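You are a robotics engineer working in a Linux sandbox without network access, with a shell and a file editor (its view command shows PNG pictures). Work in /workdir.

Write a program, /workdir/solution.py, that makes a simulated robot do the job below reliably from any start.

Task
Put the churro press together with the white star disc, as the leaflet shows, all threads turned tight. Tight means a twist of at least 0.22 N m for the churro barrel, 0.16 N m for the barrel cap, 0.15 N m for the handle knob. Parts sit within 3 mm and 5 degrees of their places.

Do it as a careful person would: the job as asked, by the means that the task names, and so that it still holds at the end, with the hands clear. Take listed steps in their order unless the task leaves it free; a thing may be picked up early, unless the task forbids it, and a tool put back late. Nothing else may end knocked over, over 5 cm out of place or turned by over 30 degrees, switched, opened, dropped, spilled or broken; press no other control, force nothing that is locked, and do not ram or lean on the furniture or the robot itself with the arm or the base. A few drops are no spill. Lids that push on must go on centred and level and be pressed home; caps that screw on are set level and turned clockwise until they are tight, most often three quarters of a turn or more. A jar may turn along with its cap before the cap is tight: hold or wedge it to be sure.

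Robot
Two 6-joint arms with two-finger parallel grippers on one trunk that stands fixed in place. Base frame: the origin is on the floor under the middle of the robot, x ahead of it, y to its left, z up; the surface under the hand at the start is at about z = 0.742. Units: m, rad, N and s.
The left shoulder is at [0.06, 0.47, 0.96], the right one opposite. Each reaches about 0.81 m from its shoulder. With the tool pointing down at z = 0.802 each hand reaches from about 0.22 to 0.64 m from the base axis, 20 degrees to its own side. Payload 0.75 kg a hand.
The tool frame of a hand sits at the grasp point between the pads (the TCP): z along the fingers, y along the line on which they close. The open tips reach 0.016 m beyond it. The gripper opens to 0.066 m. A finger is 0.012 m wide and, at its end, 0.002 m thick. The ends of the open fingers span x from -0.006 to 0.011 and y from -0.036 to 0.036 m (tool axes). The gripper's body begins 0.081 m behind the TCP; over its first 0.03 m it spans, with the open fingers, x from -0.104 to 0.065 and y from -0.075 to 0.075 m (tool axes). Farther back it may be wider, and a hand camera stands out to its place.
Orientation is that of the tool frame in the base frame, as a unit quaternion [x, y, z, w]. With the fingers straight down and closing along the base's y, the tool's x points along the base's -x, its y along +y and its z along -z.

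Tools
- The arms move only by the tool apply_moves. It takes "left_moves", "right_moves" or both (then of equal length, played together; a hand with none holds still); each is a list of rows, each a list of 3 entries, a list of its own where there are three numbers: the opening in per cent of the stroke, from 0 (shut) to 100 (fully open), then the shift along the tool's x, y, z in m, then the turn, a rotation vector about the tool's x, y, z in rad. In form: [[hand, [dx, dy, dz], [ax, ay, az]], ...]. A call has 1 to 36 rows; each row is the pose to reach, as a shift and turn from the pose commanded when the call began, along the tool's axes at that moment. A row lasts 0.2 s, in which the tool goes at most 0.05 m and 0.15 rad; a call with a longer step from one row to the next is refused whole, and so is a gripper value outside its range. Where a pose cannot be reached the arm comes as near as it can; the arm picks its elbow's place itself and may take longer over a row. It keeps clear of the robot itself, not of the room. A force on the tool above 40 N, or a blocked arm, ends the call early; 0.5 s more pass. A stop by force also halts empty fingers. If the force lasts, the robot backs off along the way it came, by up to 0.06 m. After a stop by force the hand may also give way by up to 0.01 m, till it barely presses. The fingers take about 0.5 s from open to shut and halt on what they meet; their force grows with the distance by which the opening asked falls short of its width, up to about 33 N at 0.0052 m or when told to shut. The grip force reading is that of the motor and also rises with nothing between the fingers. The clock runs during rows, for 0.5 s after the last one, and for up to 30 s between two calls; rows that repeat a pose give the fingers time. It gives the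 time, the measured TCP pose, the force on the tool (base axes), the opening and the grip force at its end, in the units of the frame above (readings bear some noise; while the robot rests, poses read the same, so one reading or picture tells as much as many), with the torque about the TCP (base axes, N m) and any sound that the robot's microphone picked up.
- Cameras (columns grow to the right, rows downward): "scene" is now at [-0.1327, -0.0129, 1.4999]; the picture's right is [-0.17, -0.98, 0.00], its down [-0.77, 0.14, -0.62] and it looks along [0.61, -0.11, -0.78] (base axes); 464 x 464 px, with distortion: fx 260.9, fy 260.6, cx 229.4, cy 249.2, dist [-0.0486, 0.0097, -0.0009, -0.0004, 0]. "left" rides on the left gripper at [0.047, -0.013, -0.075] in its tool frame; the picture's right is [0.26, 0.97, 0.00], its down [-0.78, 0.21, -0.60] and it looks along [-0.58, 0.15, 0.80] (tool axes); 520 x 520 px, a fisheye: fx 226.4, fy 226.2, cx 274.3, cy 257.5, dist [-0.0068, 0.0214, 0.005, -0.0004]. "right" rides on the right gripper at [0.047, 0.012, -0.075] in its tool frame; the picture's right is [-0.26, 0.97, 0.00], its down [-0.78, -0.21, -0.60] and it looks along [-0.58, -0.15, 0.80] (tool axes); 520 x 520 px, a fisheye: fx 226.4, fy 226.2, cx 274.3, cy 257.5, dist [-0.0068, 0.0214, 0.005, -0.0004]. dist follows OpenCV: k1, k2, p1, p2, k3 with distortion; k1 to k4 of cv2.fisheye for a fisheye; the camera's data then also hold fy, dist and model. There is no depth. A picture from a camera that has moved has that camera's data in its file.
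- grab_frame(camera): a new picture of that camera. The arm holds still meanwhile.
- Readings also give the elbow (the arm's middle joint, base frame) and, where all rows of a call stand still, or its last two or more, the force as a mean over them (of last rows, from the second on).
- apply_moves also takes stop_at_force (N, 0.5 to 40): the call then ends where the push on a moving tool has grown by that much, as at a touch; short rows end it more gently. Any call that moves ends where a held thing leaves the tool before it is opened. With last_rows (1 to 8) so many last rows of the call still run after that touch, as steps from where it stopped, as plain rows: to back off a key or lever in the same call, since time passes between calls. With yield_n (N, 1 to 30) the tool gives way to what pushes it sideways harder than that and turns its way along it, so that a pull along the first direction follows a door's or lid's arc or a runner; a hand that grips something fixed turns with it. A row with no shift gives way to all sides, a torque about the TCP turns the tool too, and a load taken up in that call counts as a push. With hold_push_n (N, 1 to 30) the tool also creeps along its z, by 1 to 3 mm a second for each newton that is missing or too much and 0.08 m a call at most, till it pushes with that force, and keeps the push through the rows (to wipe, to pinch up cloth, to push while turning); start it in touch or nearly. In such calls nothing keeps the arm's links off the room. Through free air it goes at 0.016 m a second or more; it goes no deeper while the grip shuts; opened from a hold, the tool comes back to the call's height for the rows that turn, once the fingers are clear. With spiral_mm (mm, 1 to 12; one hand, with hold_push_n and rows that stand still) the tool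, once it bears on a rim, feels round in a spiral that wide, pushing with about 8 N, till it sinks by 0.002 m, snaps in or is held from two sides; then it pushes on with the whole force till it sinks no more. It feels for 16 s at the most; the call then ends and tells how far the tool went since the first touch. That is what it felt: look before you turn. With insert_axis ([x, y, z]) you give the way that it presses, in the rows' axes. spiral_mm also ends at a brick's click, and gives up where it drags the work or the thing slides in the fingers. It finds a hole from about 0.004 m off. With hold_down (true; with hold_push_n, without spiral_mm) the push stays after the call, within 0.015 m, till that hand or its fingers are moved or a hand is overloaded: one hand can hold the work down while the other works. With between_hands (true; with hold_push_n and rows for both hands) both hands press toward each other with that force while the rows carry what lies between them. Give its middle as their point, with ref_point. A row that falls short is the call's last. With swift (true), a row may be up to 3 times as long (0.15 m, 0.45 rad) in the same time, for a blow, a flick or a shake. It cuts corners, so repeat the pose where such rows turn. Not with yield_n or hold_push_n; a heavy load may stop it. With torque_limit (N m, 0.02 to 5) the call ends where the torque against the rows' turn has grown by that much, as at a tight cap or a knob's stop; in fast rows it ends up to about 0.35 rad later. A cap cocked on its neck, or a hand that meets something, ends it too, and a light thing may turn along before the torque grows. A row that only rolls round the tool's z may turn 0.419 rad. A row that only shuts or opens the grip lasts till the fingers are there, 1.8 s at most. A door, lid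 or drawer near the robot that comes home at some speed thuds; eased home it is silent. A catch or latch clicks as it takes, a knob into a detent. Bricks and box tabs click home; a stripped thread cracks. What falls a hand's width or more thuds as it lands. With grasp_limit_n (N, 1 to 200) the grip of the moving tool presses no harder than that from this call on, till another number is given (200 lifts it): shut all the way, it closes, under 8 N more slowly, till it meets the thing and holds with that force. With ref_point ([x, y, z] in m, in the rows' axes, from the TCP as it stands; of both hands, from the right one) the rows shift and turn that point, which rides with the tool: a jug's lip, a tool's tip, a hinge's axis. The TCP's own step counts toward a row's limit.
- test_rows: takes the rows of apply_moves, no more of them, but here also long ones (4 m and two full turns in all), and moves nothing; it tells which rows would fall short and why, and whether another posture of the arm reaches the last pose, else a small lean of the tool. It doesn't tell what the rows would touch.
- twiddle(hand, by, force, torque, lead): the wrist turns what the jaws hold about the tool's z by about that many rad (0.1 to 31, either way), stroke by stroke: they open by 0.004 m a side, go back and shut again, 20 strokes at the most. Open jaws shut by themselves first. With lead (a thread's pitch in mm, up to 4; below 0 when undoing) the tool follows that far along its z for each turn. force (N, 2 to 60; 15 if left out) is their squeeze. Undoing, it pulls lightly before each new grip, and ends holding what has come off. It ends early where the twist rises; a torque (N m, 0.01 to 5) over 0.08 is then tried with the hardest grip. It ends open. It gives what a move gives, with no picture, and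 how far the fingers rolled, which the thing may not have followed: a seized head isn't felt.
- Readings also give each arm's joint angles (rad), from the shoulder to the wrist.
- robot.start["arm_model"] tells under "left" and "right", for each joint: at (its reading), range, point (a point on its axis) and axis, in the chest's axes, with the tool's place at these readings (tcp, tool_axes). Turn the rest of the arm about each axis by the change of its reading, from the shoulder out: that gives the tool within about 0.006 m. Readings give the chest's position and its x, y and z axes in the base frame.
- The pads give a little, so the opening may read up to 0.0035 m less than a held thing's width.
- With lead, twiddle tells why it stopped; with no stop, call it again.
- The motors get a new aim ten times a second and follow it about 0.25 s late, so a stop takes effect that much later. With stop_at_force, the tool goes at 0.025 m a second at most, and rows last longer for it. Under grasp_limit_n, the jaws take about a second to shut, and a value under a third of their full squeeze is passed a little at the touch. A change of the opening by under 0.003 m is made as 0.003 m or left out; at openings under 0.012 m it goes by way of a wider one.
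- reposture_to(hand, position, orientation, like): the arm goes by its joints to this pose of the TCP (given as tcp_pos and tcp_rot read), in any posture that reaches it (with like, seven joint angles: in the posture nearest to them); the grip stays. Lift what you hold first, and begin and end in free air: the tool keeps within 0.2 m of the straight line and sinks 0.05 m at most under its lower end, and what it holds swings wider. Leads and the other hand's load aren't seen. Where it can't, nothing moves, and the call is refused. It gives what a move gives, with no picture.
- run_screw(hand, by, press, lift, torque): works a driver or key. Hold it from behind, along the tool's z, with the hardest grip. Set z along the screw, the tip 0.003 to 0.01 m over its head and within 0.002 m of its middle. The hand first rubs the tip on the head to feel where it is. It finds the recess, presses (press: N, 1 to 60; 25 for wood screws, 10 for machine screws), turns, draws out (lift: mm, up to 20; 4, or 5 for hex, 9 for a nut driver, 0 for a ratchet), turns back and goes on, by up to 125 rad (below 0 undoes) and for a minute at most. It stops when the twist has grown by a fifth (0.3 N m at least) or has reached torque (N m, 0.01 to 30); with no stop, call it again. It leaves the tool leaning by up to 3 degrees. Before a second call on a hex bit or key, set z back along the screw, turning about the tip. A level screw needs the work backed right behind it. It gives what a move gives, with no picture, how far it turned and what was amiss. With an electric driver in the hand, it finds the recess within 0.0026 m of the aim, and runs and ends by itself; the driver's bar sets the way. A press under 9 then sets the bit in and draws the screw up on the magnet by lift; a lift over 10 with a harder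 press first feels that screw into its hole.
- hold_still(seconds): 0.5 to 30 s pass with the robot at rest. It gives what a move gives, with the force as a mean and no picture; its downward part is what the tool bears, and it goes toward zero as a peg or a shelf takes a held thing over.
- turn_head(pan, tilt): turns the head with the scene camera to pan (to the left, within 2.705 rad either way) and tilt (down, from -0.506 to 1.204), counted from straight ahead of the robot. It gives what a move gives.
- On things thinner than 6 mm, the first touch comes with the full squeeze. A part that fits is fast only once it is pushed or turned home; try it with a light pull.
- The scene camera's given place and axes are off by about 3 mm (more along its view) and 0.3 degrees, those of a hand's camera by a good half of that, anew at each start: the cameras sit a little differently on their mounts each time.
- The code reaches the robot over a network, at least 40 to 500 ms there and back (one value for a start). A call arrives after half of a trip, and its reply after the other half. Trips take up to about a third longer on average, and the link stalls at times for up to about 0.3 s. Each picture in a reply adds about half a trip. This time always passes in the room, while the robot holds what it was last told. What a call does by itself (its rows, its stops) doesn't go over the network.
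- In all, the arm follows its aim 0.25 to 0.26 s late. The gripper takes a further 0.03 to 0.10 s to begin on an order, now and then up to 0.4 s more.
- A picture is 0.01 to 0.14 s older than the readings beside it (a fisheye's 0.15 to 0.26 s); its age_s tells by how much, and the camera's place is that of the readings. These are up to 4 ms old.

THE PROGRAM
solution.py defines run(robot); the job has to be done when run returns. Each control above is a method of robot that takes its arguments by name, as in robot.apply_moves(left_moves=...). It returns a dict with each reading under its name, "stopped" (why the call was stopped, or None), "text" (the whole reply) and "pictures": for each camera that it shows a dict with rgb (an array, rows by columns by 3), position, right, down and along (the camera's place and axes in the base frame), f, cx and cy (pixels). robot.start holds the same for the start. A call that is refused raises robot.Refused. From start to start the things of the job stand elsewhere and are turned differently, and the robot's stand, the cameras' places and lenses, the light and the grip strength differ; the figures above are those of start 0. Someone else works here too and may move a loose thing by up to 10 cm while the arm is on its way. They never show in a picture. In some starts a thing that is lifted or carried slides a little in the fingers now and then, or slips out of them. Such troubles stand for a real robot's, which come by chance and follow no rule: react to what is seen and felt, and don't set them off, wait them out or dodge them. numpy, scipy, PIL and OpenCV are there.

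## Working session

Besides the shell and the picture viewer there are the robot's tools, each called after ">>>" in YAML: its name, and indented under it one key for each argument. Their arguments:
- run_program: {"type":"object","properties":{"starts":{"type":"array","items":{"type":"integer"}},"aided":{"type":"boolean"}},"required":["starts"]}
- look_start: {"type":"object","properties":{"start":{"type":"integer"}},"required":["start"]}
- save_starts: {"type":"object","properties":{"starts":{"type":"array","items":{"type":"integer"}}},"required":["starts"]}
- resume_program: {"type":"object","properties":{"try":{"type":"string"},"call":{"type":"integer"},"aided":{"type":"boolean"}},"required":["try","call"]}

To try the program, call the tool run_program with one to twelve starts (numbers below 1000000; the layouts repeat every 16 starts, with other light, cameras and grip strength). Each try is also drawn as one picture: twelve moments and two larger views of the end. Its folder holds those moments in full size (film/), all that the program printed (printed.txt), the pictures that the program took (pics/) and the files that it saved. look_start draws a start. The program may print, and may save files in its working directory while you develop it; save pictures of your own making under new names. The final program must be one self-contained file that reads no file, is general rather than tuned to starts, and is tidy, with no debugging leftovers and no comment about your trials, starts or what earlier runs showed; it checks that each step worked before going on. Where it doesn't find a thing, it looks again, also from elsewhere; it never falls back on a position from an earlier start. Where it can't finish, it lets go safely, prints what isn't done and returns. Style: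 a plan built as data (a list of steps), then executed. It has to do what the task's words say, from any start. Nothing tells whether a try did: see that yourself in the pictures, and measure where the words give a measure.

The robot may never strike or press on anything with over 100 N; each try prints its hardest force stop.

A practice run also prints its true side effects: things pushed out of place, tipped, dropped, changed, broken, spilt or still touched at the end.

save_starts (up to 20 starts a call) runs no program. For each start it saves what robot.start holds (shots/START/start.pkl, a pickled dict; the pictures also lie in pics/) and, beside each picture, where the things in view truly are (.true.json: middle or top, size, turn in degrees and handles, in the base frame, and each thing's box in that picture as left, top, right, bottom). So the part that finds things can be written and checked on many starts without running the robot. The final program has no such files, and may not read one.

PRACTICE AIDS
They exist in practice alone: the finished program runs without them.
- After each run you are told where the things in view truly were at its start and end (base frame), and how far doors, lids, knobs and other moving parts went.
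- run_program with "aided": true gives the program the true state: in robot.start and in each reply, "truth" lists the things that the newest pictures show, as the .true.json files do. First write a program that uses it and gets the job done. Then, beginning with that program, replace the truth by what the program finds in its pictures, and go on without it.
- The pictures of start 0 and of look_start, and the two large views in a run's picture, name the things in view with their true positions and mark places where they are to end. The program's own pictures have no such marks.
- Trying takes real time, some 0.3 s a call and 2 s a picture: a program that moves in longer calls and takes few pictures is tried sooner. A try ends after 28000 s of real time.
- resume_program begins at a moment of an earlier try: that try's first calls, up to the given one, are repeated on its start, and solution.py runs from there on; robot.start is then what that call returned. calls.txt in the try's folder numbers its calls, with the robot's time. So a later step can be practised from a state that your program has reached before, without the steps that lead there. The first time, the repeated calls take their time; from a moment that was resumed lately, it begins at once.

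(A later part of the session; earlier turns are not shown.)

```bash
cd /workdir && ls && wc -l src/* dev/*.py exp/* && cat build.py && cat dev/hooks.py && cat lg
```

```text
build.py
dev
exp
lg
pics
runs
shots
solution.py
src
start0
   154 src/a_geometry.py
   138 src/b_shapes.py
   458 src/c_vision.py
   233 src/d_motion.py
   143 src/e_grasps.py
   101 src/f_handling.py
   311 src/g_assembly.py
    32 dev/arm1.py
    25 dev/base0.py
    14 dev/ca.py
    25 dev/cam.py
    37 dev/fing.py
    98 dev/fitdev.py
    21 dev/fr.py
    45 dev/geo.py
    89 dev/hooks.py
    13 dev/k.py
    33 dev/kin.py
     4 dev/l2.py
    43 dev/lib.py
    13 dev/list.py
    11 dev/see.py
    18 dev/st.py
    17 dev/t.py
     6 dev/t2.py
    18 dev/t3.py
    15 dev/t4.py
    11 dev/t5.py
    19 exp/a.py
    16 exp/b.py
     5 exp/c.py
    23 exp/cc.py
    32 exp/fine.py
  2221 total
"""usage: build.py [experiment file] [run folder, checkpoint]   (no arguments: the final program)"""
import glob,sys,pickle,base64,zlib
s='\n\n'.join(open(f).read() for f in sorted(glob.glob('/workdir/src/*.py')))
if len(sys.argv)>1:
    s+='\n\nSAVED=None\n'
    if len(sys.argv)>2:
        d=glob.glob(f'/workdir/runs/{sys.argv[2]}*')[0]; C=pickle.load(open(d+'/marks.pkl','rb'))
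        if len(sys.argv)<4: print([(k,v[0]) for k,v in C.items()]); sys.exit()
        n,b=C[sys.argv[3]]; print('resume',d.split('/')[-1],'call',n); s+=f'SAVED=({n},{base64.b64encode(b)!r})\n'
    s+=open('/workdir/dev/hooks.py').read()+'\n'+open('/workdir/exp/'+sys.argv[1]+'.py').read()
open('/workdir/solution.py','w').write(s); compile(s,'solution.py','exec')
# ---- dev hooks
import pickle,zlib,base64,traceback,copy,time
np.set_printoptions(suppress=True,linewidth=220,precision=2)
LOGF=open('log.txt','w'); MARKS={}; SHOTS=[]; CALLS=[]
class Spy:
    n=0
    def __init__(s,r): s.r=r; s.start=r.start; s.Refused=r.Refused; s.truth={}; s.note(r.start)
    def note(s,rep):
        for t in rep.get('truth') or []:
            if 'size' in t: s.truth[t['name']]=t
    def __getattr__(s,k):
        f=getattr(s.r,k)
        def g(**a):
            try: rep=f(**a)
            except s.Refused as e:
                Spy.n+=1; log('REFUSED',k,e); raise
            Spy.n+=1; s.note(rep)
            CALLS.append((Spy.n,k,a,{x:y for x,y in rep.items() if x not in('pictures',)}))
            extra=[l for l in rep.get('text','').split('\n') if not l.startswith(('t:','left_','right_','chest','head','left joints','right joints','truth'))]
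            if extra and k!='grab_frame': log('  >',k,' | '.join(extra)[:400])
            return rep
        return g
def log(*a): print(Spy.n,*a,file=LOGF,flush=True)
def dump(w): return {k:copy.deepcopy(v) for k,v in w.__dict__.items() if k not in('robot','world','arms')}
TN={'board':'disc board','ribbon disc':'ribbon disc','star disc':'star disc','ring':'sealing ring','foot':'churro press foot','barrel':'churro barrel','plunger':'plunger','cap':'barrel cap','handle':'cross handle','knob':'handle knob'}
_pic=World.picture
def _picture(w,camera,shot):
    SHOTS.append(dict(n=Spy.n,png=cv2.imencode('.png',shot['rgb'])[1],camera=camera,shot={k:v for k,v in shot.items() if k!='rgb'},world=zlib.compress(pickle.dumps(dump(w)),1),truth=copy.deepcopy(SPY.truth)))
    return _pic(w,camera,shot)
World.picture=_picture
def mark(name,shop):
    MARKS[name]=(Spy.n,zlib.compress(pickle.dumps((dump(shop),dump(shop.world),{s:dump(a) for s,a in shop.arms.items()})))); log('MARK',name)
def restore(robot,cls):
    a,b,c=pickle.loads(zlib.decompress(base64.b64decode(SAVED[1]))); Spy.n=SAVED[0]
    shop=cls.__new__(cls); shop.__dict__.update(a); shop.robot=robot; shop.world=World(); shop.world.__dict__.update(b); shop.arms={}
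    for s in SIDES:
        x=shop.arms[s]=Arm.__new__(Arm); x.__dict__.update(c[s]); x.robot=robot; x.world=shop.world
    log('restored',abs(shop.world.joints['right']-np.delete(robot.start['right_joint angles'],2)).max() if 'right_joint angles' in robot.start else '')
    return shop
_run=globals().get('run')
def run(robot):
    global SPY
    SPY=Spy(robot); t0=time.process_time()
    try: main(SPY)
    except Exception: e=traceback.format_exc(); log(e); print(e[-150:])
    finally:
        log('cpu',time.process_time()-t0)
        pickle.dump(MARKS,open('marks.pkl','wb')); pickle.dump(SHOTS,open('shots.pkl','wb')); pickle.dump(CALLS,open('calls.pkl','wb'))
U=np.array([1e3]*3+[1/DEG]*3)
def tpose(n,t):
    return shift(*t['centre'])@turn('z',t['yaw']*DEG+(n=='board')*np.pi/2)@turn('y',t['tilt']*DEG)@shift(*-KINDS[n].shape.middle)
def terr(w,n):
    t=SPY.truth.get(TN[n])
    return '' if t is None else '[%.0f %.0f %.0f]'%tuple((carry(w.pose(n),KINDS[n].shape.middle)-t['centre'])*1e3)
def tr(n):
    t=SPY.truth[TN[n]]; return f"{n} {t['centre']} yaw {t['yaw']} tilt {t['tilt']}"
_learn=World.learn
def learn(w,p,names=None):
    r=_learn(w,p,names); log('  see',p.camera[0],'h%.1f'%(w.height()*1e3),' '.join(f'{n[:4]}:{v:.2f}{terr(w,n)}' for n,v in r.items())); return r
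World.learn=learn
def seeded(robot,cls):
    if SAVED: return restore(robot,cls)
    s=cls(robot); w=s.world
    for side in SIDES: s.park(side)
    robot.turn_head(pan=0,tilt=.9); robot.grab_frame(camera='scene')
    h=robot.truth['disc board']['foot_top_z'][0]; w.state[0]=h-TABLE_HEIGHT; w.doubt[0,0]=.002**2
    for n in KINDS: w.lay(n,tpose(n,robot.truth[TN[n]]),.002); w.placed[n][2,3]=KINDS[n].resting(KINDS[n].rests[0])[2,3]+.018*(n in('ring','star disc','ribbon disc'))
    w.bare=GRID[(GRID[...,0]>.24)&(GRID[...,0]<.6)&(GRID[...,1]>-.25)&(GRID[...,1]<.3)]
    s.look('scene')
    for side in SIDES:
        for x,y,z,roll,pitch in ((.33,-.16,1.02,0,.2),(.42,-.12,1.0,1.5,0),(.46,-.16,1.0,-1.5,.1),(.38,-.05,1.0,2.9,.3)):
            s.arms[side].travel(postures('right',shift(x,y,z)@turn('z',.9)@turn('y',-pitch)@DOWN@turn('z',roll))[0]); s.look(side)
        s.park(side)
        log(side,w.state[w.at[side,'offset']]/DEG,w.state[w.at[side,'mount']]*U)
    mark('seen',s); return s
def F(a):
    r=a.reply; f=np.r_[r.get(a.side+'_mean force',r[a.side+'_wrist_force']),r[a.side+'_torque']]; J=slope(lambda x:links(a.side,x)[2],a.q,range(6))
    return f"F {f} tau {J.T@f} lag {((a.q-a.aim-a.rest_lag(a.q))*1e3).round(0)}"
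def traced(cls,f,after=None):
    g=getattr(cls,f)
    def h(s,*a,**k):
        log(f.upper(),*[x for x in a if isinstance(x,(str,Hold))],*[x[:3,3] for x in a if f=='set_down' and isinstance(x,np.ndarray)]); r=g(s,*a,**k)
        if after: log('  =',*after(s,*a))
        return r
    setattr(cls,f,h)
traced(Workshop,'pick',lambda s,n,h,*a:(s.arms[h.side].opening,tr(n))); traced(Workshop,'set_down')
traced(Job,'line_up',lambda s,n,like,base,h:(gap(s.above(base,h,like),s.world.pose(n))*U,tr(n),tr(base)))
traced(Job,'check_seated',lambda s,side,n,h:(gap(shift(z=h),s.world.relative(n,SEATS[n].base))[:3]*1e3,tr(n),tr(SEATS[n].base)))
traced(Job,'steady')
#!/bin/bash
d=$(ls -d /workdir/runs/${1}* | tail -1); tr -s ' ' < $d/log.txt | sed -E "s/(${X:-boar|ribb}):[^]]*\] ?//g; s/tau \[[^]]*\]//" | cut -c1-${W:-220}
```

```bash
cd /workdir && cat src/a_geometry.py src/b_shapes.py
```

```text
"""Assembles the churro press with two arms.

The parts are found by fitting their outlines to the pictures. One Kalman filter keeps their poses together
with the errors of the arms and cameras, so every picture also calibrates the robot. PLAN, at the end of the
file, lists the steps of the leaflet; each is carried out, checked and, if need be, tried again.
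"""
import itertools
from dataclasses import dataclass, field

import cv2
import numpy as np
from scipy import ndimage
from scipy.spatial import cKDTree
from scipy.spatial.distance import cdist
from scipy.spatial.transform import Rotation

MM = 0.001
DEG = np.pi / 180
UP = np.array([0.0, 0.0, 1.0])
SIDES = ("left", "right")


class Setback(Exception):
    """A step did not go as it should."""


# ---------------------------------------------------------------- poses (4 x 4 matrices)

def norm(v):
    return np.linalg.norm(v, axis=-1)


def unit(v):
    return v / np.maximum(norm(v), 1e-12)[..., None]


def shift(x=0.0, y=0.0, z=0.0):
    pose = np.eye(4)
    pose[:3, 3] = x, y, z
    return pose


def turn(axis, angle):
    i, j = {"x": (1, 2), "y": (2, 0), "z": (0, 1)}[axis]
    pose = np.eye(4)
    pose[i, i] = pose[j, j] = np.cos(angle)
    pose[j, i] = np.sin(angle)
    pose[i, j] = -pose[j, i]
    return pose


def inverse(pose):
    back = np.eye(4)
    back[:3, :3] = pose[:3, :3].T
    back[:3, 3] = -pose[:3, 3] @ pose[:3, :3]
    return back


def carry(pose, points):
    return np.asarray(points) @ pose[:3, :3].T + pose[:3, 3]


def nudged(pose, twist):
    """The pose shifted by twist[:3] and turned about its own origin by twist[3:], both in the outer axes."""
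    new = pose.copy()
    new[:3, :3] = cv2.Rodrigues(np.array(twist[3:], float))[0] @ pose[:3, :3]
    new[:3, 3] += twist[:3]
    return new


def gap(start, end):
    """The twist that nudges one pose into the other."""
    return np.r_[end[:3, 3] - start[:3, 3], Rotation.from_matrix(end[:3, :3] @ start[:3, :3].T).as_rotvec()]


def slope(function, x, entries):
    """How the pose function(x) moves with each of the given entries of x."""
    here, columns = function(x), np.zeros((6, len(x)))
    for i in entries:
        near = x.copy()
        near[i] += 1e-6
        change = (function(near) - here) / 1e-6
        spin = change[:3, :3] @ here[:3, :3].T
        columns[:, i] = *change[:3, 3], spin[2, 1], spin[0, 2], spin[1, 0]
    return columns


def lean(pose):
    return np.arccos(np.clip(pose[2, 2], -1, 1))


def heading(pose):
    return np.arctan2(pose[1, 0], pose[0, 0])


def wrap(angle, period=2 * np.pi):
    return (angle + period / 2) % period - period / 2


def ramp(value, zero, one):
    return np.clip((value - zero) / (one - zero), 0, 1)


# ---------------------------------------------------------------- the arms (the left mirrors the right)

MIRROR = np.diag([1.0, -1.0, 1.0, 1.0])
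DOWN = turn("y", np.pi)
SHOULDER = shift(0.06, -0.47, 0.96)
UPPER_ARM = shift(0.0595, 0, 0.3)
FOREARM, HAND = 0.3, 0.1997
JOINT_LOW = np.array([-3.054, -1.815, 0.035, -3.054, -1.832, -3.054])
JOINT_HIGH = np.array([3.054, 1.221, 3.106, 3.054, 2.199, 3.054])
STROKE = 0.0665


def sided(side, pose):
    return MIRROR @ pose @ MIRROR if side == "left" else pose


def links(side, q):
    """The frames of elbow, wrist and tool."""
    elbow = SHOULDER @ turn("z", q[0]) @ turn("y", q[1]) @ UPPER_ARM
    wrist = elbow @ turn("y", q[2] - np.pi / 2) @ shift(FOREARM)
    tool = wrist @ turn("x", q[3]) @ turn("y", q[4] + np.pi / 2) @ turn("z", q[5]) @ shift(z=HAND)
    return sided(side, elbow), sided(side, wrist), sided(side, tool)


def postures(side, tool):
    """The joint angles that give a tool pose: one set for each way of bending the wrist, or none."""
    tool = sided(side, tool)
    wrist = tool[:3, 3] - HAND * tool[:3, 2] - SHOULDER[:3, 3]
    upper, crank = norm(UPPER_ARM[:3, 3]), np.arctan2(UPPER_ARM[0, 3], UPPER_ARM[2, 3])
    cosine = (wrist @ wrist - upper ** 2 - FOREARM ** 2) / (2 * upper * FOREARM)
    if abs(cosine) > 1:
        return []
    bend = np.arccos(cosine)
    waist, elbow = np.arctan2(wrist[1], wrist[0]), bend + crank
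    shoulder = (np.arctan2(np.hypot(*wrist[:2]), wrist[2]) - crank
                - np.arctan2(FOREARM * np.sin(bend), upper + FOREARM * cosine))
    rest = turn("y", np.pi / 2 - shoulder - elbow) @ turn("z", -waist) @ tool
    found = []
    for way in (1, -1):
        roll, pitch = np.arctan2(way * rest[1, 2], -way * rest[2, 2]), way * np.arccos(np.clip(rest[0, 2], -1, 1))
        spin = heading(turn("y", -pitch - np.pi / 2) @ turn("x", -roll) @ rest)
        found.append(np.array([waist, shoulder, elbow, roll, pitch, spin]))
    return found


def burden(q):
    """Roughly the torque of the arm's own weight on each joint."""
    forearm = q[1] + q[2] - np.pi / 2
    hand = 0.8 * (np.cos(forearm) * np.cos(q[4]) - np.sin(forearm) * np.sin(q[4]) * np.cos(q[3]))
    elbow = hand + 3.8 * np.cos(forearm)
    return np.array([0, elbow + 6.6 * np.sin(q[1] + 0.2), elbow, 0, hand, 0])
# ---------------------------------------------------------------- the parts

class Shape:
    """A solid made of lofts. A loft is (colour, rings of corners, indices of the rings that show as creases)."""

    def __init__(self, *lofts):
        quads, normals, paints, edges = [], [], [], []
        for colour, rings, creases in lofts:
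            paint = COLOURS.index(colour)
            ahead = np.roll(rings, -1, 1)
            above, across = np.roll(rings, -1, 0), np.roll(ahead, -1, 0)
            normal = unit(np.cross(across - rings, above - ahead))
            quads.append(np.stack([rings, ahead, across, above], 2).reshape(-1, 4, 3))
            normals.append(normal.reshape(-1, 3))
            paints += [paint] * len(quads[-1])
            for k, i in np.ndindex(rings.shape[:2]):
                for end, first, second, crease in ((ahead[k, i], normal[k, i], normal[k - 1, i], k in creases),
                                                   (above[k, i], normal[k, i - 1], normal[k, i], False)):
                    run = end - rings[k, i]
                    if np.cross(first, second) @ run > 1e-9 and norm(run) > 0.2 * MM:
                        count = int(norm(run) / (2 * MM)) + 1
                        edges += [(*(rings[k, i] + run * (n + 0.5) / count), *unit(run), *first, *second,
                                   crease, paint) for n in range(count)]
        edges = np.array(edges)
        self.quads, self.normals, self.paints = np.vstack(quads), np.vstack(normals), np.array(paints)
        self.points, self.runs, self.first, self.second = np.split(edges[:, :12], 4, axis=1)
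        self.creased, self.edge_paints = edges[:, 12] > 0, edges[:, 13].astype(int)
        self.middle = (self.points.min(0) + self.points.max(0)) / 2
        self.reach = norm(self.points - self.middle).max()
        self.height = self.points[:, 2].max()
        self.skin = thinned(self.points, 3 * MM)
        self.hull = thinned(self.points, 14 * MM)

    def contour(self, pose, eye):
        """The edge points that face an eye: place, direction, outward side, paint, and which are only creases."""
        sight = carry(inverse(pose), eye) - self.points
        first, second = (sight * self.first).sum(1) > 0, (sight * self.second).sum(1) > 0
        shown = (first != second) | (first & self.creased)
        axes = pose[:3, :3].T
        return (carry(pose, self.points[shown]), self.runs[shown] @ axes,
                unit(self.first + self.second)[shown] @ axes, self.edge_paints[shown], (first & second)[shown])

    def strike(self, pose, eye, points):
        """Where rays from the eye through the points meet the solid (1 is at the point), and the paint there."""
        back = inverse(pose)
        eye = carry(back, eye)
        rays = carry(back, points) - eye
        depth, paint = np.full(len(rays), np.inf), np.full(len(rays), -1)
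        near = np.flatnonzero(norm(np.cross(unit(rays), self.middle - eye)) < self.reach)
        level = ((self.quads[:, 0] - eye) * self.normals).sum(1)
        facing = level < 0
        if len(near) and facing.any():
            corners = self.quads[facing] - eye
            walls = np.cross(corners, np.roll(corners, -1, 1))
            inside = np.all([rays[near] @ walls[:, k].T <= 0 for k in range(4)], axis=0)
            hits = np.where(inside, level[facing] / np.minimum(rays[near] @ self.normals[facing].T, -1e-12), np.inf)
            depth[near], paint[near] = hits.min(1), self.paints[facing][hits.argmin(1)]
        return depth, paint


def spread(points, cell):
    """The indices of one point for each cell of a grid."""
    return np.unique(np.floor(points / cell), axis=0, return_index=True)[1]


def thinned(points, cell):
    return points[spread(points, cell)]


def turned(colour, profile, creases=()):
    """A loft turned from (radius, height) pairs in mm."""
    angle = np.arange(48) * np.pi / 24
    return colour, MM * np.array([np.c_[r * np.cos(angle), r * np.sin(angle), np.full(48, z)]
                                  for r, z in profile]), creases


def milled(colour, profile, creases=()):
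    """A loft of rectangles with cut corners: (half length, half width, cut, height) in mm."""
    rings = [[(a, b - c, z), (a - c, b, z), (c - a, b, z), (-a, b - c, z),
              (-a, c - b, z), (c - a, -b, z), (a - c, -b, z), (a, c - b, z)] for a, b, c, z in profile]
    return colour, MM * np.array(rings, float), creases


def block(colour, half_length, half_width, bottom, top):
    return milled(colour, [(0, 0, 0, bottom), (half_length, half_width, 0.1, bottom),
                           (half_length, half_width, 0.1, top), (0, 0, 0, top)])


@dataclass
class Kind:
    """What is known of a part beforehand."""
    shape: Shape
    colour: str
    rests: tuple            # the leans of its axis at which it can lie, the usual one first
    symmetry: float = 0.0   # the turn about its axis after which it looks the same; 0 if round
    width: float = 0.0      # between the fingers
    grips: tuple = ()       # heights on its axis at which the pads may take it
    bite: float = 5 * MM    # how far the fingertips reach beyond that point
    wall: float = 0.0       # if it is taken by its wall, how far that is from the axis

    def resting(self, tilt):
        """The pose in which it lies at that lean, with its middle over the origin."""
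        pose = turn("y", tilt) @ shift(*-self.shape.middle)
        return shift(z=-carry(pose, self.shape.points)[:, 2].min()) @ pose


COLOURS = ("red", "blue", "yellow", "white", "steel", "dark", "wood", "green", "other")
DISC_PROFILE = [(0, 0), (24.8, 0), (24.8, 5.6), (0, 5.6)]
BOARD_HALF, BOARD_HEIGHT = (125 * MM, 40 * MM), 8 * MM
PEDESTALS = MM * np.array([(-85, 0, 18), (0, 0, 18), (85, 0, 18)])
FLANGE = (15 * MM, 19 * MM)
SQUARE = (147 * MM, 161 * MM)
SQUARE_HALF = 4.3 * MM

KINDS = {
    "board": Kind(Shape(block("wood", 125, 40, 0, 8)), "wood", (0,), np.pi),
    "ribbon disc": Kind(Shape(turned("yellow", DISC_PROFILE, (2,))), "yellow", (0,)),
    "star disc": Kind(Shape(turned("white", DISC_PROFILE, (2,))), "white", (0,), 0, 49.6 * MM, (2 * MM,), 2.5 * MM),
    "ring": Kind(Shape(turned("blue", [(18, 0), (24.7, 0), (24.7, 3.5), (18, 3.5)])),
                 "blue", (0,), 0, 6.7 * MM, (2 * MM,), 2.5 * MM, 21.35 * MM),
    "foot": Kind(Shape(turned("red", [(32, 0), (35.3, 0), (28.8, 11.5), (28.8, 35.7), (25.7, 35.7), (25.7, 17.5),
                                      (17.7, 17.5), (17.7, 14), (25, 14)])),
                 "red", (0, np.pi), 0, 57.6 * MM, (26 * MM,), 8 * MM),
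    "barrel": Kind(Shape(turned("steel", [(22, 0), (24.7, 0), (24.7, 15), (28, 15), (28, 19), (25, 19), (25, 120),
                                          (22, 120)])),
                   "steel", (92 * DEG, 0, np.pi), 0, 50 * MM, (100 * MM, 75 * MM, 45 * MM), 12 * MM),
    "plunger": Kind(Shape(turned("white", [(0, 0), (21.2, 0), (21.2, 11.2), (6.15, 11.2), (6.15, 147), (0, 147)], (2,)),
                          turned("steel", [(0, 161), (3, 161), (3, 172.7), (0, 172.7)])),
                    "white", (0, 96.5 * DEG), 0, 12.3 * MM, (137 * MM,), 8 * MM),
    "cap": Kind(Shape(turned("red", [(25.5, 0), (28.5, 0), (28.85, 13.6), (11.6, 13.6), (11.6, 20), (6.8, 20),
                                     (6.8, 11), (25.5, 11)], (2, 4, 5))),
                "red", (0, np.pi), 0, 57.6 * MM, (7 * MM,)),
    "handle": Kind(Shape(milled("red", [(4.6, 4.6, 0.1, 0), (48.5, 9.5, 1, 0), (50, 11, 1.6, 1.5), (50, 11, 1.6, 12.8),
                                        (48.5, 9.5, 1, 14.3), (4.6, 4.6, 0.1, 14.3)], (5,))),
                   "red", (0,), np.pi, 22 * MM, (7 * MM,)),
    "knob": Kind(Shape(turned("dark", [(0, 0), (9, 0), (9, 3.4), (12.9, 4), (12.9, 16.5), (12.2, 19), (0, 19)])),
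                 "dark", (0, np.pi / 2, np.pi), 0, 26 * MM, (9.5 * MM,)),
}
```

```bash
cd /workdir && cat src/c_vision.py
```

```text
# ---------------------------------------------------------------- seeing

TABLE_HEIGHT = 0.742
TABLE_COLOUR = np.array([120.0, 155.0, 125.0])
CELL = 4 * MM
GRID = np.stack(np.meshgrid(np.arange(0.14, 0.95, CELL), np.arange(-0.6, 0.7, CELL), indexing="ij"), -1)
MOUNTS = {"left": nudged(np.eye(4), [0.04714, -0.01387, -0.07633, -0.54384, -0.41833, 1.26447]),
          "right": nudged(np.eye(4), [0.04647, 0.01221, -0.07487, -0.44804, -0.58298, 1.76])}
# A finger's outline as its camera sees it (tool axes, y counted from the pad). The first three edges are exact.
FINGER = MM * np.array([(-25.9, 6.87, -51.26), (-1.65, -0.03, 15.88), (8.3, 0.4, 17.27), (17.4, 22.15, -30.07),
                        (31, 27, -42), (34, 28, -56), (30, 28, -74), (-38, 7, -74)])


def plane(height):
    return np.dstack([GRID, np.full(GRID.shape[:2], height)])


def sample(image, pixels, smooth=cv2.INTER_LINEAR):
    """The image's values at an array of pixels, 0 outside it."""
    if not pixels.size:
        return np.zeros(pixels.shape[:-1] + image.shape[2:], image.dtype)
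    spots = pixels.astype(np.float32).reshape(len(pixels), -1, 2)
    return cv2.remap(image, spots, None, smooth).reshape(pixels.shape[:-1] + image.shape[2:])


class Picture:
    """One frame of a camera, with the place it was taken from and a map for each colour."""

    def __init__(self, camera, shot, eye):
        self.camera, self.shot, self.eye = camera, shot, eye
        self.clear = np.ones(shot["rgb"].shape[:2], np.float32)
        self.rgb = self.maps = None

    def project(self, points, eye=None):
        x, y, z = np.moveaxis(carry(inverse(self.eye if eye is None else eye), points), -1, 0)
        k = self.shot["dist"]
        if self.shot["model"] == "fisheye":
            off = np.hypot(x, y) + 1e-12
            angle = np.arctan2(off, z)
            scale = angle * np.polyval([*k[3::-1], 1], angle ** 2) / off
            u, v = x * scale, y * scale
        else:
            x, y = np.clip([x, y] / np.maximum(z, 1e-3), -3, 3)
            square = x * x + y * y
            scale = np.polyval([k[4], k[1], k[0], 1], square)
            u = x * scale + 2 * k[2] * x * y + k[3] * (square + 2 * x * x)
            v = y * scale + 2 * k[3] * x * y + k[2] * (square + 2 * y * y)
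        return np.stack([self.shot["cx"] + self.shot["f"] * u, self.shot["cy"] + self.shot["fy"] * v], -1)

    def mask_hand(self, tool, opening):
        """Marks what the camera's own hand and the rim of its lens hide."""
        clear = np.zeros(self.clear.shape, np.uint8)
        cv2.circle(clear, (round(self.shot["cx"]), round(self.shot["cy"])), round(1.14 * self.shot["f"]), 1, -1)
        rail = MM * np.array([(22, -200, -70), (22, 200, -70), (22, 200, -120), (22, -200, -120)])
        for corners in [(FINGER + (0, opening / 2, 0)) * (1, way, 1) for way in (1, -1)] + [rail]:
            line = np.linspace(corners, np.roll(corners, -1, 0), 30, axis=1).reshape(-1, 3)
            cv2.fillPoly(clear, [self.project(carry(tool, line)).round().astype(np.int32)], 0)
        self.clear = cv2.erode(clear, np.ones((7, 7), np.uint8), borderValue=0).astype(np.float32)

    def shows(self, points):
        return sample(self.clear, self.project(points)) > 0.99

    def develop(self, table_colour):
        """Balances the colours on the table's green and sorts them."""
        self.rgb = (self.shot["rgb"] * (TABLE_COLOUR / table_colour)).astype(np.float32)
        smooth = cv2.GaussianBlur(self.rgb, (0, 0), 0.6) + 4
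        red, green, blue = np.moveaxis(smooth, -1, 0)
        total = red + green + blue
        warm, sallow, light = (red - green) / total, (green - blue) / total, total / TABLE_COLOUR.sum()
        grey = ramp(warm, -0.065, -0.02) * ramp(warm + sallow, 0.17, 0.1) * ramp(warm + sallow, -0.12, -0.06)
        table = ramp(warm, -0.025, -0.06) * ramp(sallow, -0.03, 0.01)
        maps = {"red": ramp(warm - 1.5 * abs(sallow), 0.02, 0.14),
                "blue": ramp(warm + sallow, 0, -0.15),
                "yellow": ramp(sallow, 0.17, 0.28),
                "white": grey * ramp(light, 0.55, 0.85),
                "steel": grey,
                "dark": ramp(light, 0.75, 0.45) * ramp(warm, -0.09, -0.04) * ramp(warm, 0.09, 0.05),
                "wood": ramp(warm, 0, 0.06) * ramp(sallow, 0.03, 0.07) * ramp(sallow, 0.28, 0.2),
                "green": table,
                "other": 1 - table}
        self.maps = {colour: image.astype(np.float32) for colour, image in maps.items()}

    def tint(self, paints, pixels):
        """How much each row of pixels has the colour given for that row."""
        values = np.zeros(pixels.shape[:-1])
        for paint in set(paints):
            values[paints == paint] = sample(self.maps[COLOURS[paint]], pixels[paints == paint])
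        return values

    def outward(self, points, runs, sides):
        """The pixels of edge points and the edges' outward normals in the picture."""
        pixels = self.project(points)
        normals = unit(self.project(points + 1e-4 * runs) - pixels)[:, ::-1] * (1, -1)
        way = np.sign(((self.project(points + 1e-4 * sides) - pixels) * normals).sum(1))
        return pixels, normals * way[:, None]

    def edges(self, pixels, normals, paints, plain, spans):
        """How far along each normal the best edge lies, and whether there is one within its span.

        An edge has to lead out of the given colour, unless it is marked plain: then any step will do."""
        steps = np.arange(-np.ceil(spans.max()) - 3, np.ceil(spans.max()) + 3.1, 0.5)
        lines = pixels[:, None] + steps[:, None] * normals[:, None]
        beside = (normals[:, ::-1] * (1, -1))[:, None]
        colours = sum(sample(self.rgb, lines + k * beside, cv2.INTER_CUBIC) for k in (-1, 0, 1)) / 3
        sharp = 2 * norm(ndimage.gaussian_filter1d(colours, 1.2, axis=1, order=1))
        tint = self.tint(paints, lines)
        leaves = np.where(plain[:, None], 1, np.roll(tint, 4, 1) - np.roll(tint, -4, 1))
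        mirrors = (paints == COLOURS.index("steel")) & (spans < 4)
        leaves[mirrors] = 0.45 + 0.3 * leaves[mirrors]
        peaks = (sharp >= np.roll(sharp, 1, 1)) & (sharp > np.roll(sharp, -1, 1)) & (sharp > 5)
        within = (abs(steps) <= spans[:, None]) & (sample(self.clear, lines) > 0.99)
        merit = (peaks & within) * ramp(leaves, 0.3, 0.7) * np.minimum(sharp, 40)
        merit *= np.exp(-0.7 * (steps / spans[:, None]) ** 2)
        rows, best = np.arange(len(pixels)), merit.argmax(1)
        before, peak, after = (sharp[rows, np.clip(best + k, 0, len(steps) - 1)] for k in (-1, 0, 1))
        between = np.clip(0.5 * (before - after) / np.minimum(before - 2 * peak + after, -1e-6), -1, 1)
        return steps[best] + 0.5 * between, merit[rows, best] > 0


@dataclass
class Outline:
    """The edge points of one thing that a picture should show."""
    points: np.ndarray
    pixels: np.ndarray
    normals: np.ndarray
    paints: np.ndarray
    plain: np.ndarray


class World:
    """A Kalman filter over the errors of the arms and cameras, the table's height and the poses of the parts.

    Each part's pose is kept relative to what bears it: the table, a hand or another part."""

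    PLAY = np.array([0.6 * MM] * 3 + [0.25 * DEG] * 3)

    def __init__(self):
        doubts = {"table": [12 * MM], "scene": [4 * MM] * 3 + [0.35 * DEG] * 3}
        for side in SIDES:
            doubts[side, "offset"] = [0.025, 0.025, 0.03, 0.05, 0.045, 0.045]
            doubts[side, "sag"] = [0, 0.002, 0.002, 0, 0.004, 0]
            doubts[side, "play"] = self.PLAY
            doubts[side, "mount"] = [2 * MM] * 3 + [0.15 * DEG] * 3
        doubts.update({name: np.zeros(6) for name in KINDS})
        ends = np.cumsum([len(doubt) for doubt in doubts.values()])
        self.at = {key: np.arange(end - len(doubts[key]), end) for key, end in zip(doubts, ends)}
        self.state = np.zeros(ends[-1])
        self.doubt = np.diag(np.concatenate(list(doubts.values())) ** 2)
        self.bearer, self.placed = {}, {}
        self.joints, self.opening = {}, {}
        self.table_colour = {}
        self.bare = GRID[50:115:3, 110:230:3].reshape(-1, 2)
        self.clutter = np.zeros((0, 3))
        self.missing = set()

    # ---- what is believed

    def height(self):
        return self.pose("table")[2, 3]

    def bend(self, side, q, state=None):
        """By how much the joints truly stand beyond their readings."""
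        state = self.state if state is None else state
        return state[self.at[side, "offset"]] + state[self.at[side, "sag"]] * (burden(q) - (0, 7, 3, 0, 0, 0))

    def tool(self, side, q, state=None):
        state = self.state if state is None else state
        return nudged(links(side, q + self.bend(side, q, state))[2], state[self.at[side, "play"]])

    def postures(self, side, tool):
        """The joint readings at which the tool truly has a pose."""
        found = postures(side, nudged(tool, -self.state[self.at[side, "play"]]))
        return [q - self.bend(side, q - self.bend(side, q)) for q in found]

    def pose(self, name, state=None):
        state = self.state if state is None else state
        if name == "table":
            return shift(z=TABLE_HEIGHT + state[self.at[name][0]])
        if name in SIDES:
            return self.tool(name, self.joints[name], state)
        return self.pose(self.bearer[name], state) @ nudged(self.placed[name], state[self.at[name]])

    def relative(self, name, frame):
        return inverse(self.pose(frame)) @ self.pose(name)

    def entries(self, name):
        """The entries of the state on which a pose depends."""
        if name in SIDES:
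            return [i for key in ("offset", "sag", "play") for i in self.at[name, key]]
        return list(self.at[name]) + (self.entries(self.bearer[name]) if name in KINDS else [])

    def root(self, name):
        return self.root(self.bearer[name]) if name in KINDS else name

    def borne(self, name):
        """All that rests on a thing, however indirectly."""
        return [each for part, bearer in self.bearer.items() if bearer == name for each in [part] + self.borne(part)]

    def put(self, name, bearer, pose):
        """Takes a part to be at that pose of the base frame, borne by that thing."""
        self.bearer[name], self.placed[name] = bearer, inverse(self.pose(bearer)) @ pose
        self.state[self.at[name]] = self.doubt[self.at[name]] = self.doubt[:, self.at[name]] = 0
        self.missing.discard(name)

    def loosen(self, name, shifts, turns, pivot=None):
        """Allows that a part has moved by about so much along and about its bearer's axes."""
        lever = np.eye(6)
        if pivot is not None:
            lever[:3, 3:] = np.cross(self.placed[name][:3, 3] - pivot, np.eye(3))
        self.doubt[np.ix_(self.at[name], self.at[name])] += lever @ np.diag(np.r_[shifts, turns] ** 2) @ lever.T

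    def let_slide(self, name, by):
        """Allows that a part has slid on the table."""
        spins = KINDS[name].symmetry or abs(self.pose(name)[2, 2]) < 0.9
        self.loosen(name, (by, by, 0), (0, 0, min(by / 0.06, 0.2) if spins else 0))

    def unsettle(self, name, by):
        """Allows that a part has moved by about so much, in the ways that its bearer leaves free."""
        if self.bearer[name] == "table":
            self.let_slide(name, by)
        elif self.bearer[name] in SIDES:
            self.loosen(name, (by, by / 10, by), (5 * by, 25 * by, 5 * by), (0, 0, 10 * MM))
        else:
            self.loosen(name, (by / 4, by / 4, by), (6 * by, 6 * by, 30 * by * bool(KINDS[name].symmetry)))

    def lay(self, name, pose, within):
        self.put(name, "table", pose)
        self.loosen(name, (0, 0, 0.15 * MM), (0.1 * DEG, 0.1 * DEG, 0))
        self.let_slide(name, within)

    def ground(self, spots, margin=0.0):
        """The height of the table, or of the board, at some spots."""
        if "board" not in self.bearer:
            return self.height()
        board = self.pose("board")
        beyond = (abs((spots[..., :2] - board[:2, 3]) @ board[:2, :2]) - BOARD_HALF).max(-1)
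        return self.height() + BOARD_HEIGHT * (beyond < margin)

    def present(self):
        return [name for name in self.bearer if name not in self.missing]

    # ---- what a camera should see

    def eye(self, camera, shot, state):
        if camera in SIDES:
            return self.pose(camera, state) @ nudged(MOUNTS[camera], state[self.at[camera, "mount"]])
        given = shift(*shot["position"])
        given[:3, :3] = Rotation.from_matrix(np.c_[shot["right"], shot["down"], shot["along"]]).as_matrix()
        return given @ nudged(np.eye(4), state[self.at["scene"]])

    def picture(self, camera, shot):
        picture = Picture(camera, shot, self.eye(camera, shot, self.state))
        self.mask(picture)
        bare = np.c_[self.bare, np.full(len(self.bare), self.height())]
        pixels = thinned(picture.project(bare[picture.shows(bare)]), 3)
        colours = sample(cv2.blur(shot["rgb"], (3, 3)), pixels).astype(float) + 1
        greenness = (2 * colours[:, 1] - colours[:, 0] - colours[:, 2]) / colours.sum(1)
        green = (greenness > 0.08) & (colours[:, 1] > 1.05 * colours[:, 0]) & (colours[:, 1] > 40)
        if green.sum() > 30:
            self.table_colour[camera] = np.median(colours[green], axis=0)
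        picture.develop(self.table_colour.get(camera, TABLE_COLOUR))
        return picture

    def mask(self, picture):
        """Marks where the robot hides the view."""
        if picture.camera in SIDES:
            picture.mask_hand(self.pose(picture.camera), self.opening[picture.camera])
        for side in set(SIDES) - {picture.camera}:
            centres, radii = self.balls(side, self.joints[side], self.opening[side])
            sight = unit(centres - picture.eye[:3, 3])
            first = unit(np.cross(sight, (0.3, 0.5, 0.8)))
            angle = np.arange(12)[:, None, None] * np.pi / 6
            rims = centres + 1.15 * radii[:, None] * (np.cos(angle) * first + np.sin(angle) * np.cross(sight, first))
            for rim in picture.project(rims).swapaxes(0, 1)[sight @ picture.eye[:3, 2] > 0.2]:
                cv2.fillConvexPoly(picture.clear, rim.round().astype(np.int32), 0)

    def balls(self, side, q, opening):
        """The centres and radii of balls that fill an arm, the fingers first."""
        elbow, wrist, tool = links(side, q + self.bend(side, q))
        hand = hand_balls(side, opening)
        forearm = wrist[:3, 3] + np.linspace(0.1, 1, 10)[:, None] * (elbow[:3, 3] - wrist[:3, 3])
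        centres = carry(nudged(tool, self.state[self.at[side, "play"]]), hand[:, :3])
        return np.vstack([centres, forearm]), np.r_[hand[:, 3], np.full(10, 38 * MM)]

    def strike(self, eye, points, poses):
        """How far along the rays through the points the first of the parts is met, and its paint."""
        depth, paint = np.full(len(points), np.inf), np.full(len(points), -1)
        for name, pose in poses.items():
            hit, colour = KINDS[name].shape.strike(pose, eye, points)
            depth, paint = np.minimum(depth, hit), np.where(hit < depth, colour, paint)
        return depth, paint

    def outline(self, picture, name, poses):
        eye = picture.eye[:3, 3]
        points, runs, sides, paints, creases = KINDS[name].shape.contour(poses[name], eye)
        pixels, normals = picture.outward(points, runs, sides)
        keep = spread(np.c_[pixels, 2 * normals, 3 * creases], 2.5 if picture.camera in SIDES else 1.5)
        keep = keep[picture.shows(points[keep])]
        depth, behind = self.strike(eye, points[keep] + 0.15 * MM * sides[keep], poses)
        pale = [COLOURS.index("white"), COLOURS.index("steel")]
        plain = creases[keep] | (behind == paints[keep]) | (np.isin(behind, pale) & np.isin(paints[keep], pale))
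        seen = depth > 0.997
        keep = keep[seen]
        return Outline(points[keep], pixels[keep], normals[keep], paints[keep], plain[seen])

    def finger_outline(self, picture, tool):
        edges = [(corners[k] + part * (corners[k + 1] - corners[k]), unit(corners[k + 1] - corners[k]), side)
                 for corners in ((FINGER + (0, self.opening[picture.camera] / 2, 0)) * (1, way, 1) for way in (1, -1))
                 for k, side, parts in ((0, (-1, 0, 0), np.linspace(0, 0.96, 30)),
                                        (1, (0, 0, 1), np.linspace(0.25, 0.75, 8)),
                                        (2, (1, 0, 0.3), np.linspace(0.1, 1, 30))) for part in parts]
        points, runs, sides = np.array(edges, float).swapaxes(0, 1) @ tool[:3, :3].T
        points = points + tool[:3, 3]
        return Outline(points, *picture.outward(points, runs, sides),
                       np.full(len(edges), COLOURS.index("other")), np.zeros(len(edges), bool))

    # ---- learning from a picture

    def fit(self, picture, names):
        """Fits the named outlines (a side stands for its fingers). Gives the state, its doubt, and for each
        outline how many of its points should show and the share of those that lie on an edge."""
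        camera = picture.camera
        entries = self.entries(camera) + list(self.at[camera, "mount"]) if camera in SIDES else self.at["scene"]
        eye_slope = slope(lambda x: self.eye(camera, picture.shot, x), self.state, entries)
        slopes = {name: slope(lambda x: self.pose(name, x), self.state, self.entries(name)) for name in names}
        state, doubt, support = self.state.copy(), self.doubt, {}
        for narrowing in (1, 0.8, 0.55, 0.35, 0.2, 0.1, 0, 0):
            picture.eye = self.eye(camera, picture.shot, state)
            poses = {name: self.pose(name, state) for name in self.present()}
            information, pull = np.zeros_like(doubt), np.zeros_like(state)
            for name in names:
                pose = self.pose(name, state)
                line = self.finger_outline(picture, pose) if name in SIDES else self.outline(picture, name, poses)
                support[name] = (len(line.points), 0.0)
                if len(line.points) < 10:
                    continue
                steep = np.array([((picture.project(line.points + 1e-5 * axis) - line.pixels) * line.normals).sum(1)
                                  for axis in np.eye(3)]).T / 1e-5
                rows = (np.c_[steep, np.cross(line.points - pose[:3, 3], steep)] @ slopes[name]
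                        - np.c_[steep, np.cross(line.points - picture.eye[:3, 3], steep)] @ eye_slope)
                blur = np.hypot(1, 0.35 * MM * norm(steep))  # in pixels, with the error of the shape itself
                spans = 1.9 * blur + narrowing * np.minimum(2.5 * np.sqrt(abs((rows @ self.doubt) * rows).sum(1)), 26)
                offs, found = picture.edges(line.pixels, line.normals, line.paints, line.plain, spans)
                found &= ~line.plain | (spans < 4 * blur)
                scatter = spans / 5
                weights = found / (scatter ** 2 + offs ** 2) / (1 + found.sum() / 25)
                information += rows.T @ (rows * weights[:, None])
                pull += rows.T @ (weights * (offs + rows @ (state - self.state)))
                counts = np.where(line.plain, 0.3, 1)
                support[name] = (len(offs), float((found & (abs(offs) < blur)) @ counts / counts.sum()))
            doubt = np.linalg.solve(np.eye(len(state)) + self.doubt @ information, self.doubt)
            state = self.state + doubt @ pull
        return state, (doubt + doubt.T) / 2, support

    def accept(self, picture, state, doubt):
        self.state, self.doubt = state, doubt
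        picture.eye = self.eye(picture.camera, picture.shot, state)

    def learn_mount(self, picture):
        """Finds how a hand's camera sits from where its fingers appear."""
        picture.clear[:] = 1
        state, doubt, support = self.fit(picture, [picture.camera])
        good = support[picture.camera][1] > 0.4
        self.accept(picture, *((state, doubt) if good else (self.state, self.doubt)))
        self.mask(picture)

    def learn(self, picture, names=None):
        """Updates the belief from a picture, leaving out parts that are not as believed. Gives their support."""
        names = [name for name in names or self.bearer if name in self.bearer and name not in self.missing]
        for name in names:
            self.unsettle(name, (0.6 if self.bearer[name] in SIDES else 0.15) * MM)
        results, eased = {}, set()
        while True:
            state, doubt, support = self.fit(picture, names)
            results.update(support)
            poor = [name for name, (count, share) in support.items() if count >= 10 and share < 0.45]
            if not poor:
                self.accept(picture, state, doubt)
                return {name: share for name, (count, share) in results.items() if count >= 10}
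            for name in poor:
                if support[name][0] >= 30 and name not in eased:
                    self.unsettle(name, 4 * MM)
                    eased.add(name)
                else:
                    names.remove(name)

    def read(self, reply):
        """Takes the readings. The farther an arm has moved, the more of what was seen of its play is forgotten."""
        for side in SIDES:
            q, at = np.delete(reply[side + "_joint angles"], 2), self.at[side, "play"]
            reach = slope(lambda x: links(side, x)[2], q, range(6))[:3]
            q += np.linalg.pinv(reach, 0.05) @ (reply[side + "_tcp_pos"] - links(side, q)[2][:3, 3])  # read more finely
            kept = np.exp(-np.sqrt(max(abs(q - self.joints.get(side, q)).sum() - 0.002, 0)) / 2)
            self.joints[side], self.opening[side] = q, reply[side + "_opening"]
            self.state[at] *= kept
            self.doubt[at] *= kept
            self.doubt[:, at] *= kept
            self.doubt[at, at] += (1 - kept ** 2) * self.PLAY ** 2

    # ---- searching a picture

    def sightings(self, picture, name, rests):
        """The places where a part may lie, as (merit, pose), the best first."""
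        kind, found = KINDS[name], []
        for tilt in rests:
            rest = kind.resting(tilt)
            level = self.height() + carry(rest, kind.shape.middle)[2] * (name != "plunger" or tilt > 0)
            blobs = (sample(picture.maps[kind.colour] * picture.clear, picture.project(plane(level))) > 0.5)
            if name == "plunger" and not tilt:
                blobs = ndimage.binary_opening(blobs, iterations=3)
            labels, count = ndimage.label(blobs)
            period = 2 * np.pi if abs(np.cos(tilt)) < 0.9 else kind.symmetry
            for label in range(1, count + 1):
                cells = GRID[labels == label]
                if not 0.1 * min(kind.shape.reach, 0.04) ** 2 < len(cells) * CELL ** 2 / np.pi < 3 * kind.shape.reach ** 2:
                    continue
                spot = cells.mean(0)
                floor = self.height() if name == "board" else self.ground(spot)
                along = np.linalg.svd(cells - spot, full_matrices=False)[2][0]
                turns = np.arctan2(along[1], along[0]) + np.arange(0, period or 0.1, 15 * DEG)
                found.append(max((self.match(picture, name, shift(*spot, floor) @ turn("z", angle) @ rest)
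                                  for angle in turns), key=lambda each: each[0]))
        return sorted(found, key=lambda each: -each[0])

    def match(self, picture, name, pose):
        """Slides a part to where its outline best parts its colour from the table's. Gives merit and pose."""
        merit = 0.0
        for step in (4 * MM, 1.3 * MM):
            line = self.outline(picture, name, {name: pose})
            points, normals = line.points[~line.plain], line.normals[~line.plain]
            if len(points) < 10:
                return 0.0, pose
            slides = step * np.array([(x, y, 0) for x in range(-5, 6) for y in range(-5, 6)])
            pixels = picture.project(points + slides[:, None])
            margin = normals * (1.8 if picture.camera in SIDES else 1.0)
            colour = picture.maps[KINDS[name].colour]
            around = picture.maps["green" if pose[2, 3] < self.height() + 0.01 or lean(pose) > 0.1 else "wood"]
            merits = (sample(colour, pixels - margin) - sample(colour, pixels + margin)).mean(1)
            merits *= ramp(sample(around, pixels + 2.5 * margin).mean(1), 0.1, 0.45)
            merit, pose = merits.max(), shift(*slides[merits.argmax()]) @ pose
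        return merit * ramp(picture.shows(carry(pose, KINDS[name].shape.hull)).mean(), 0.4, 0.9), pose


def hand_balls(side, opening):
    """Rows (x, y, z, radius) of balls that fill a hand, in its tool frame."""
    finger = FINGER_BALLS + (0, opening / 2, 0, 0)
    return np.vstack([finger, finger * (1, -1, 1, 1), BODY_BALLS * (1, -1 if side == "left" else 1, 1, 1)])


FINGER_BALLS = MM * np.array(
    [(x, 1.5, 14.5, 2) for x in (-3, 2, 7)] + [(x, 3, 9, 3.5) for x in (-3, 2, 7)]
    + [(x, 5.5, 1, 5.5) for x in (-3, 6)] + [(x, 9, -9, 8) for x in (-5, 7)]
    + [(x, 13, -22, 11) for x in (-8, 8)] + [(x, 16, -38, 12) for x in (-14, 0, 15)]
    + [(x, 17, -57, 14) for x in (-18, 0, 18)])
BODY_BALLS = MM * np.array(
    [(x, y, -85, 20) for x in (-23, 7) for y in (-62, -37, -12, 12, 37, 62)] + [(34, 12, -86, 13), (53, 12, -82, 16)]
    + [(x, y, z, 17) for x, z in ((-103, -110), (-80, -120), (-55, -123)) for y in (-10, 10)]
    + [(-5, 0, -120, 38), (0, 0, -150, 42), (0, 0, -180, 38), (0, 0, -203, 36)])
```

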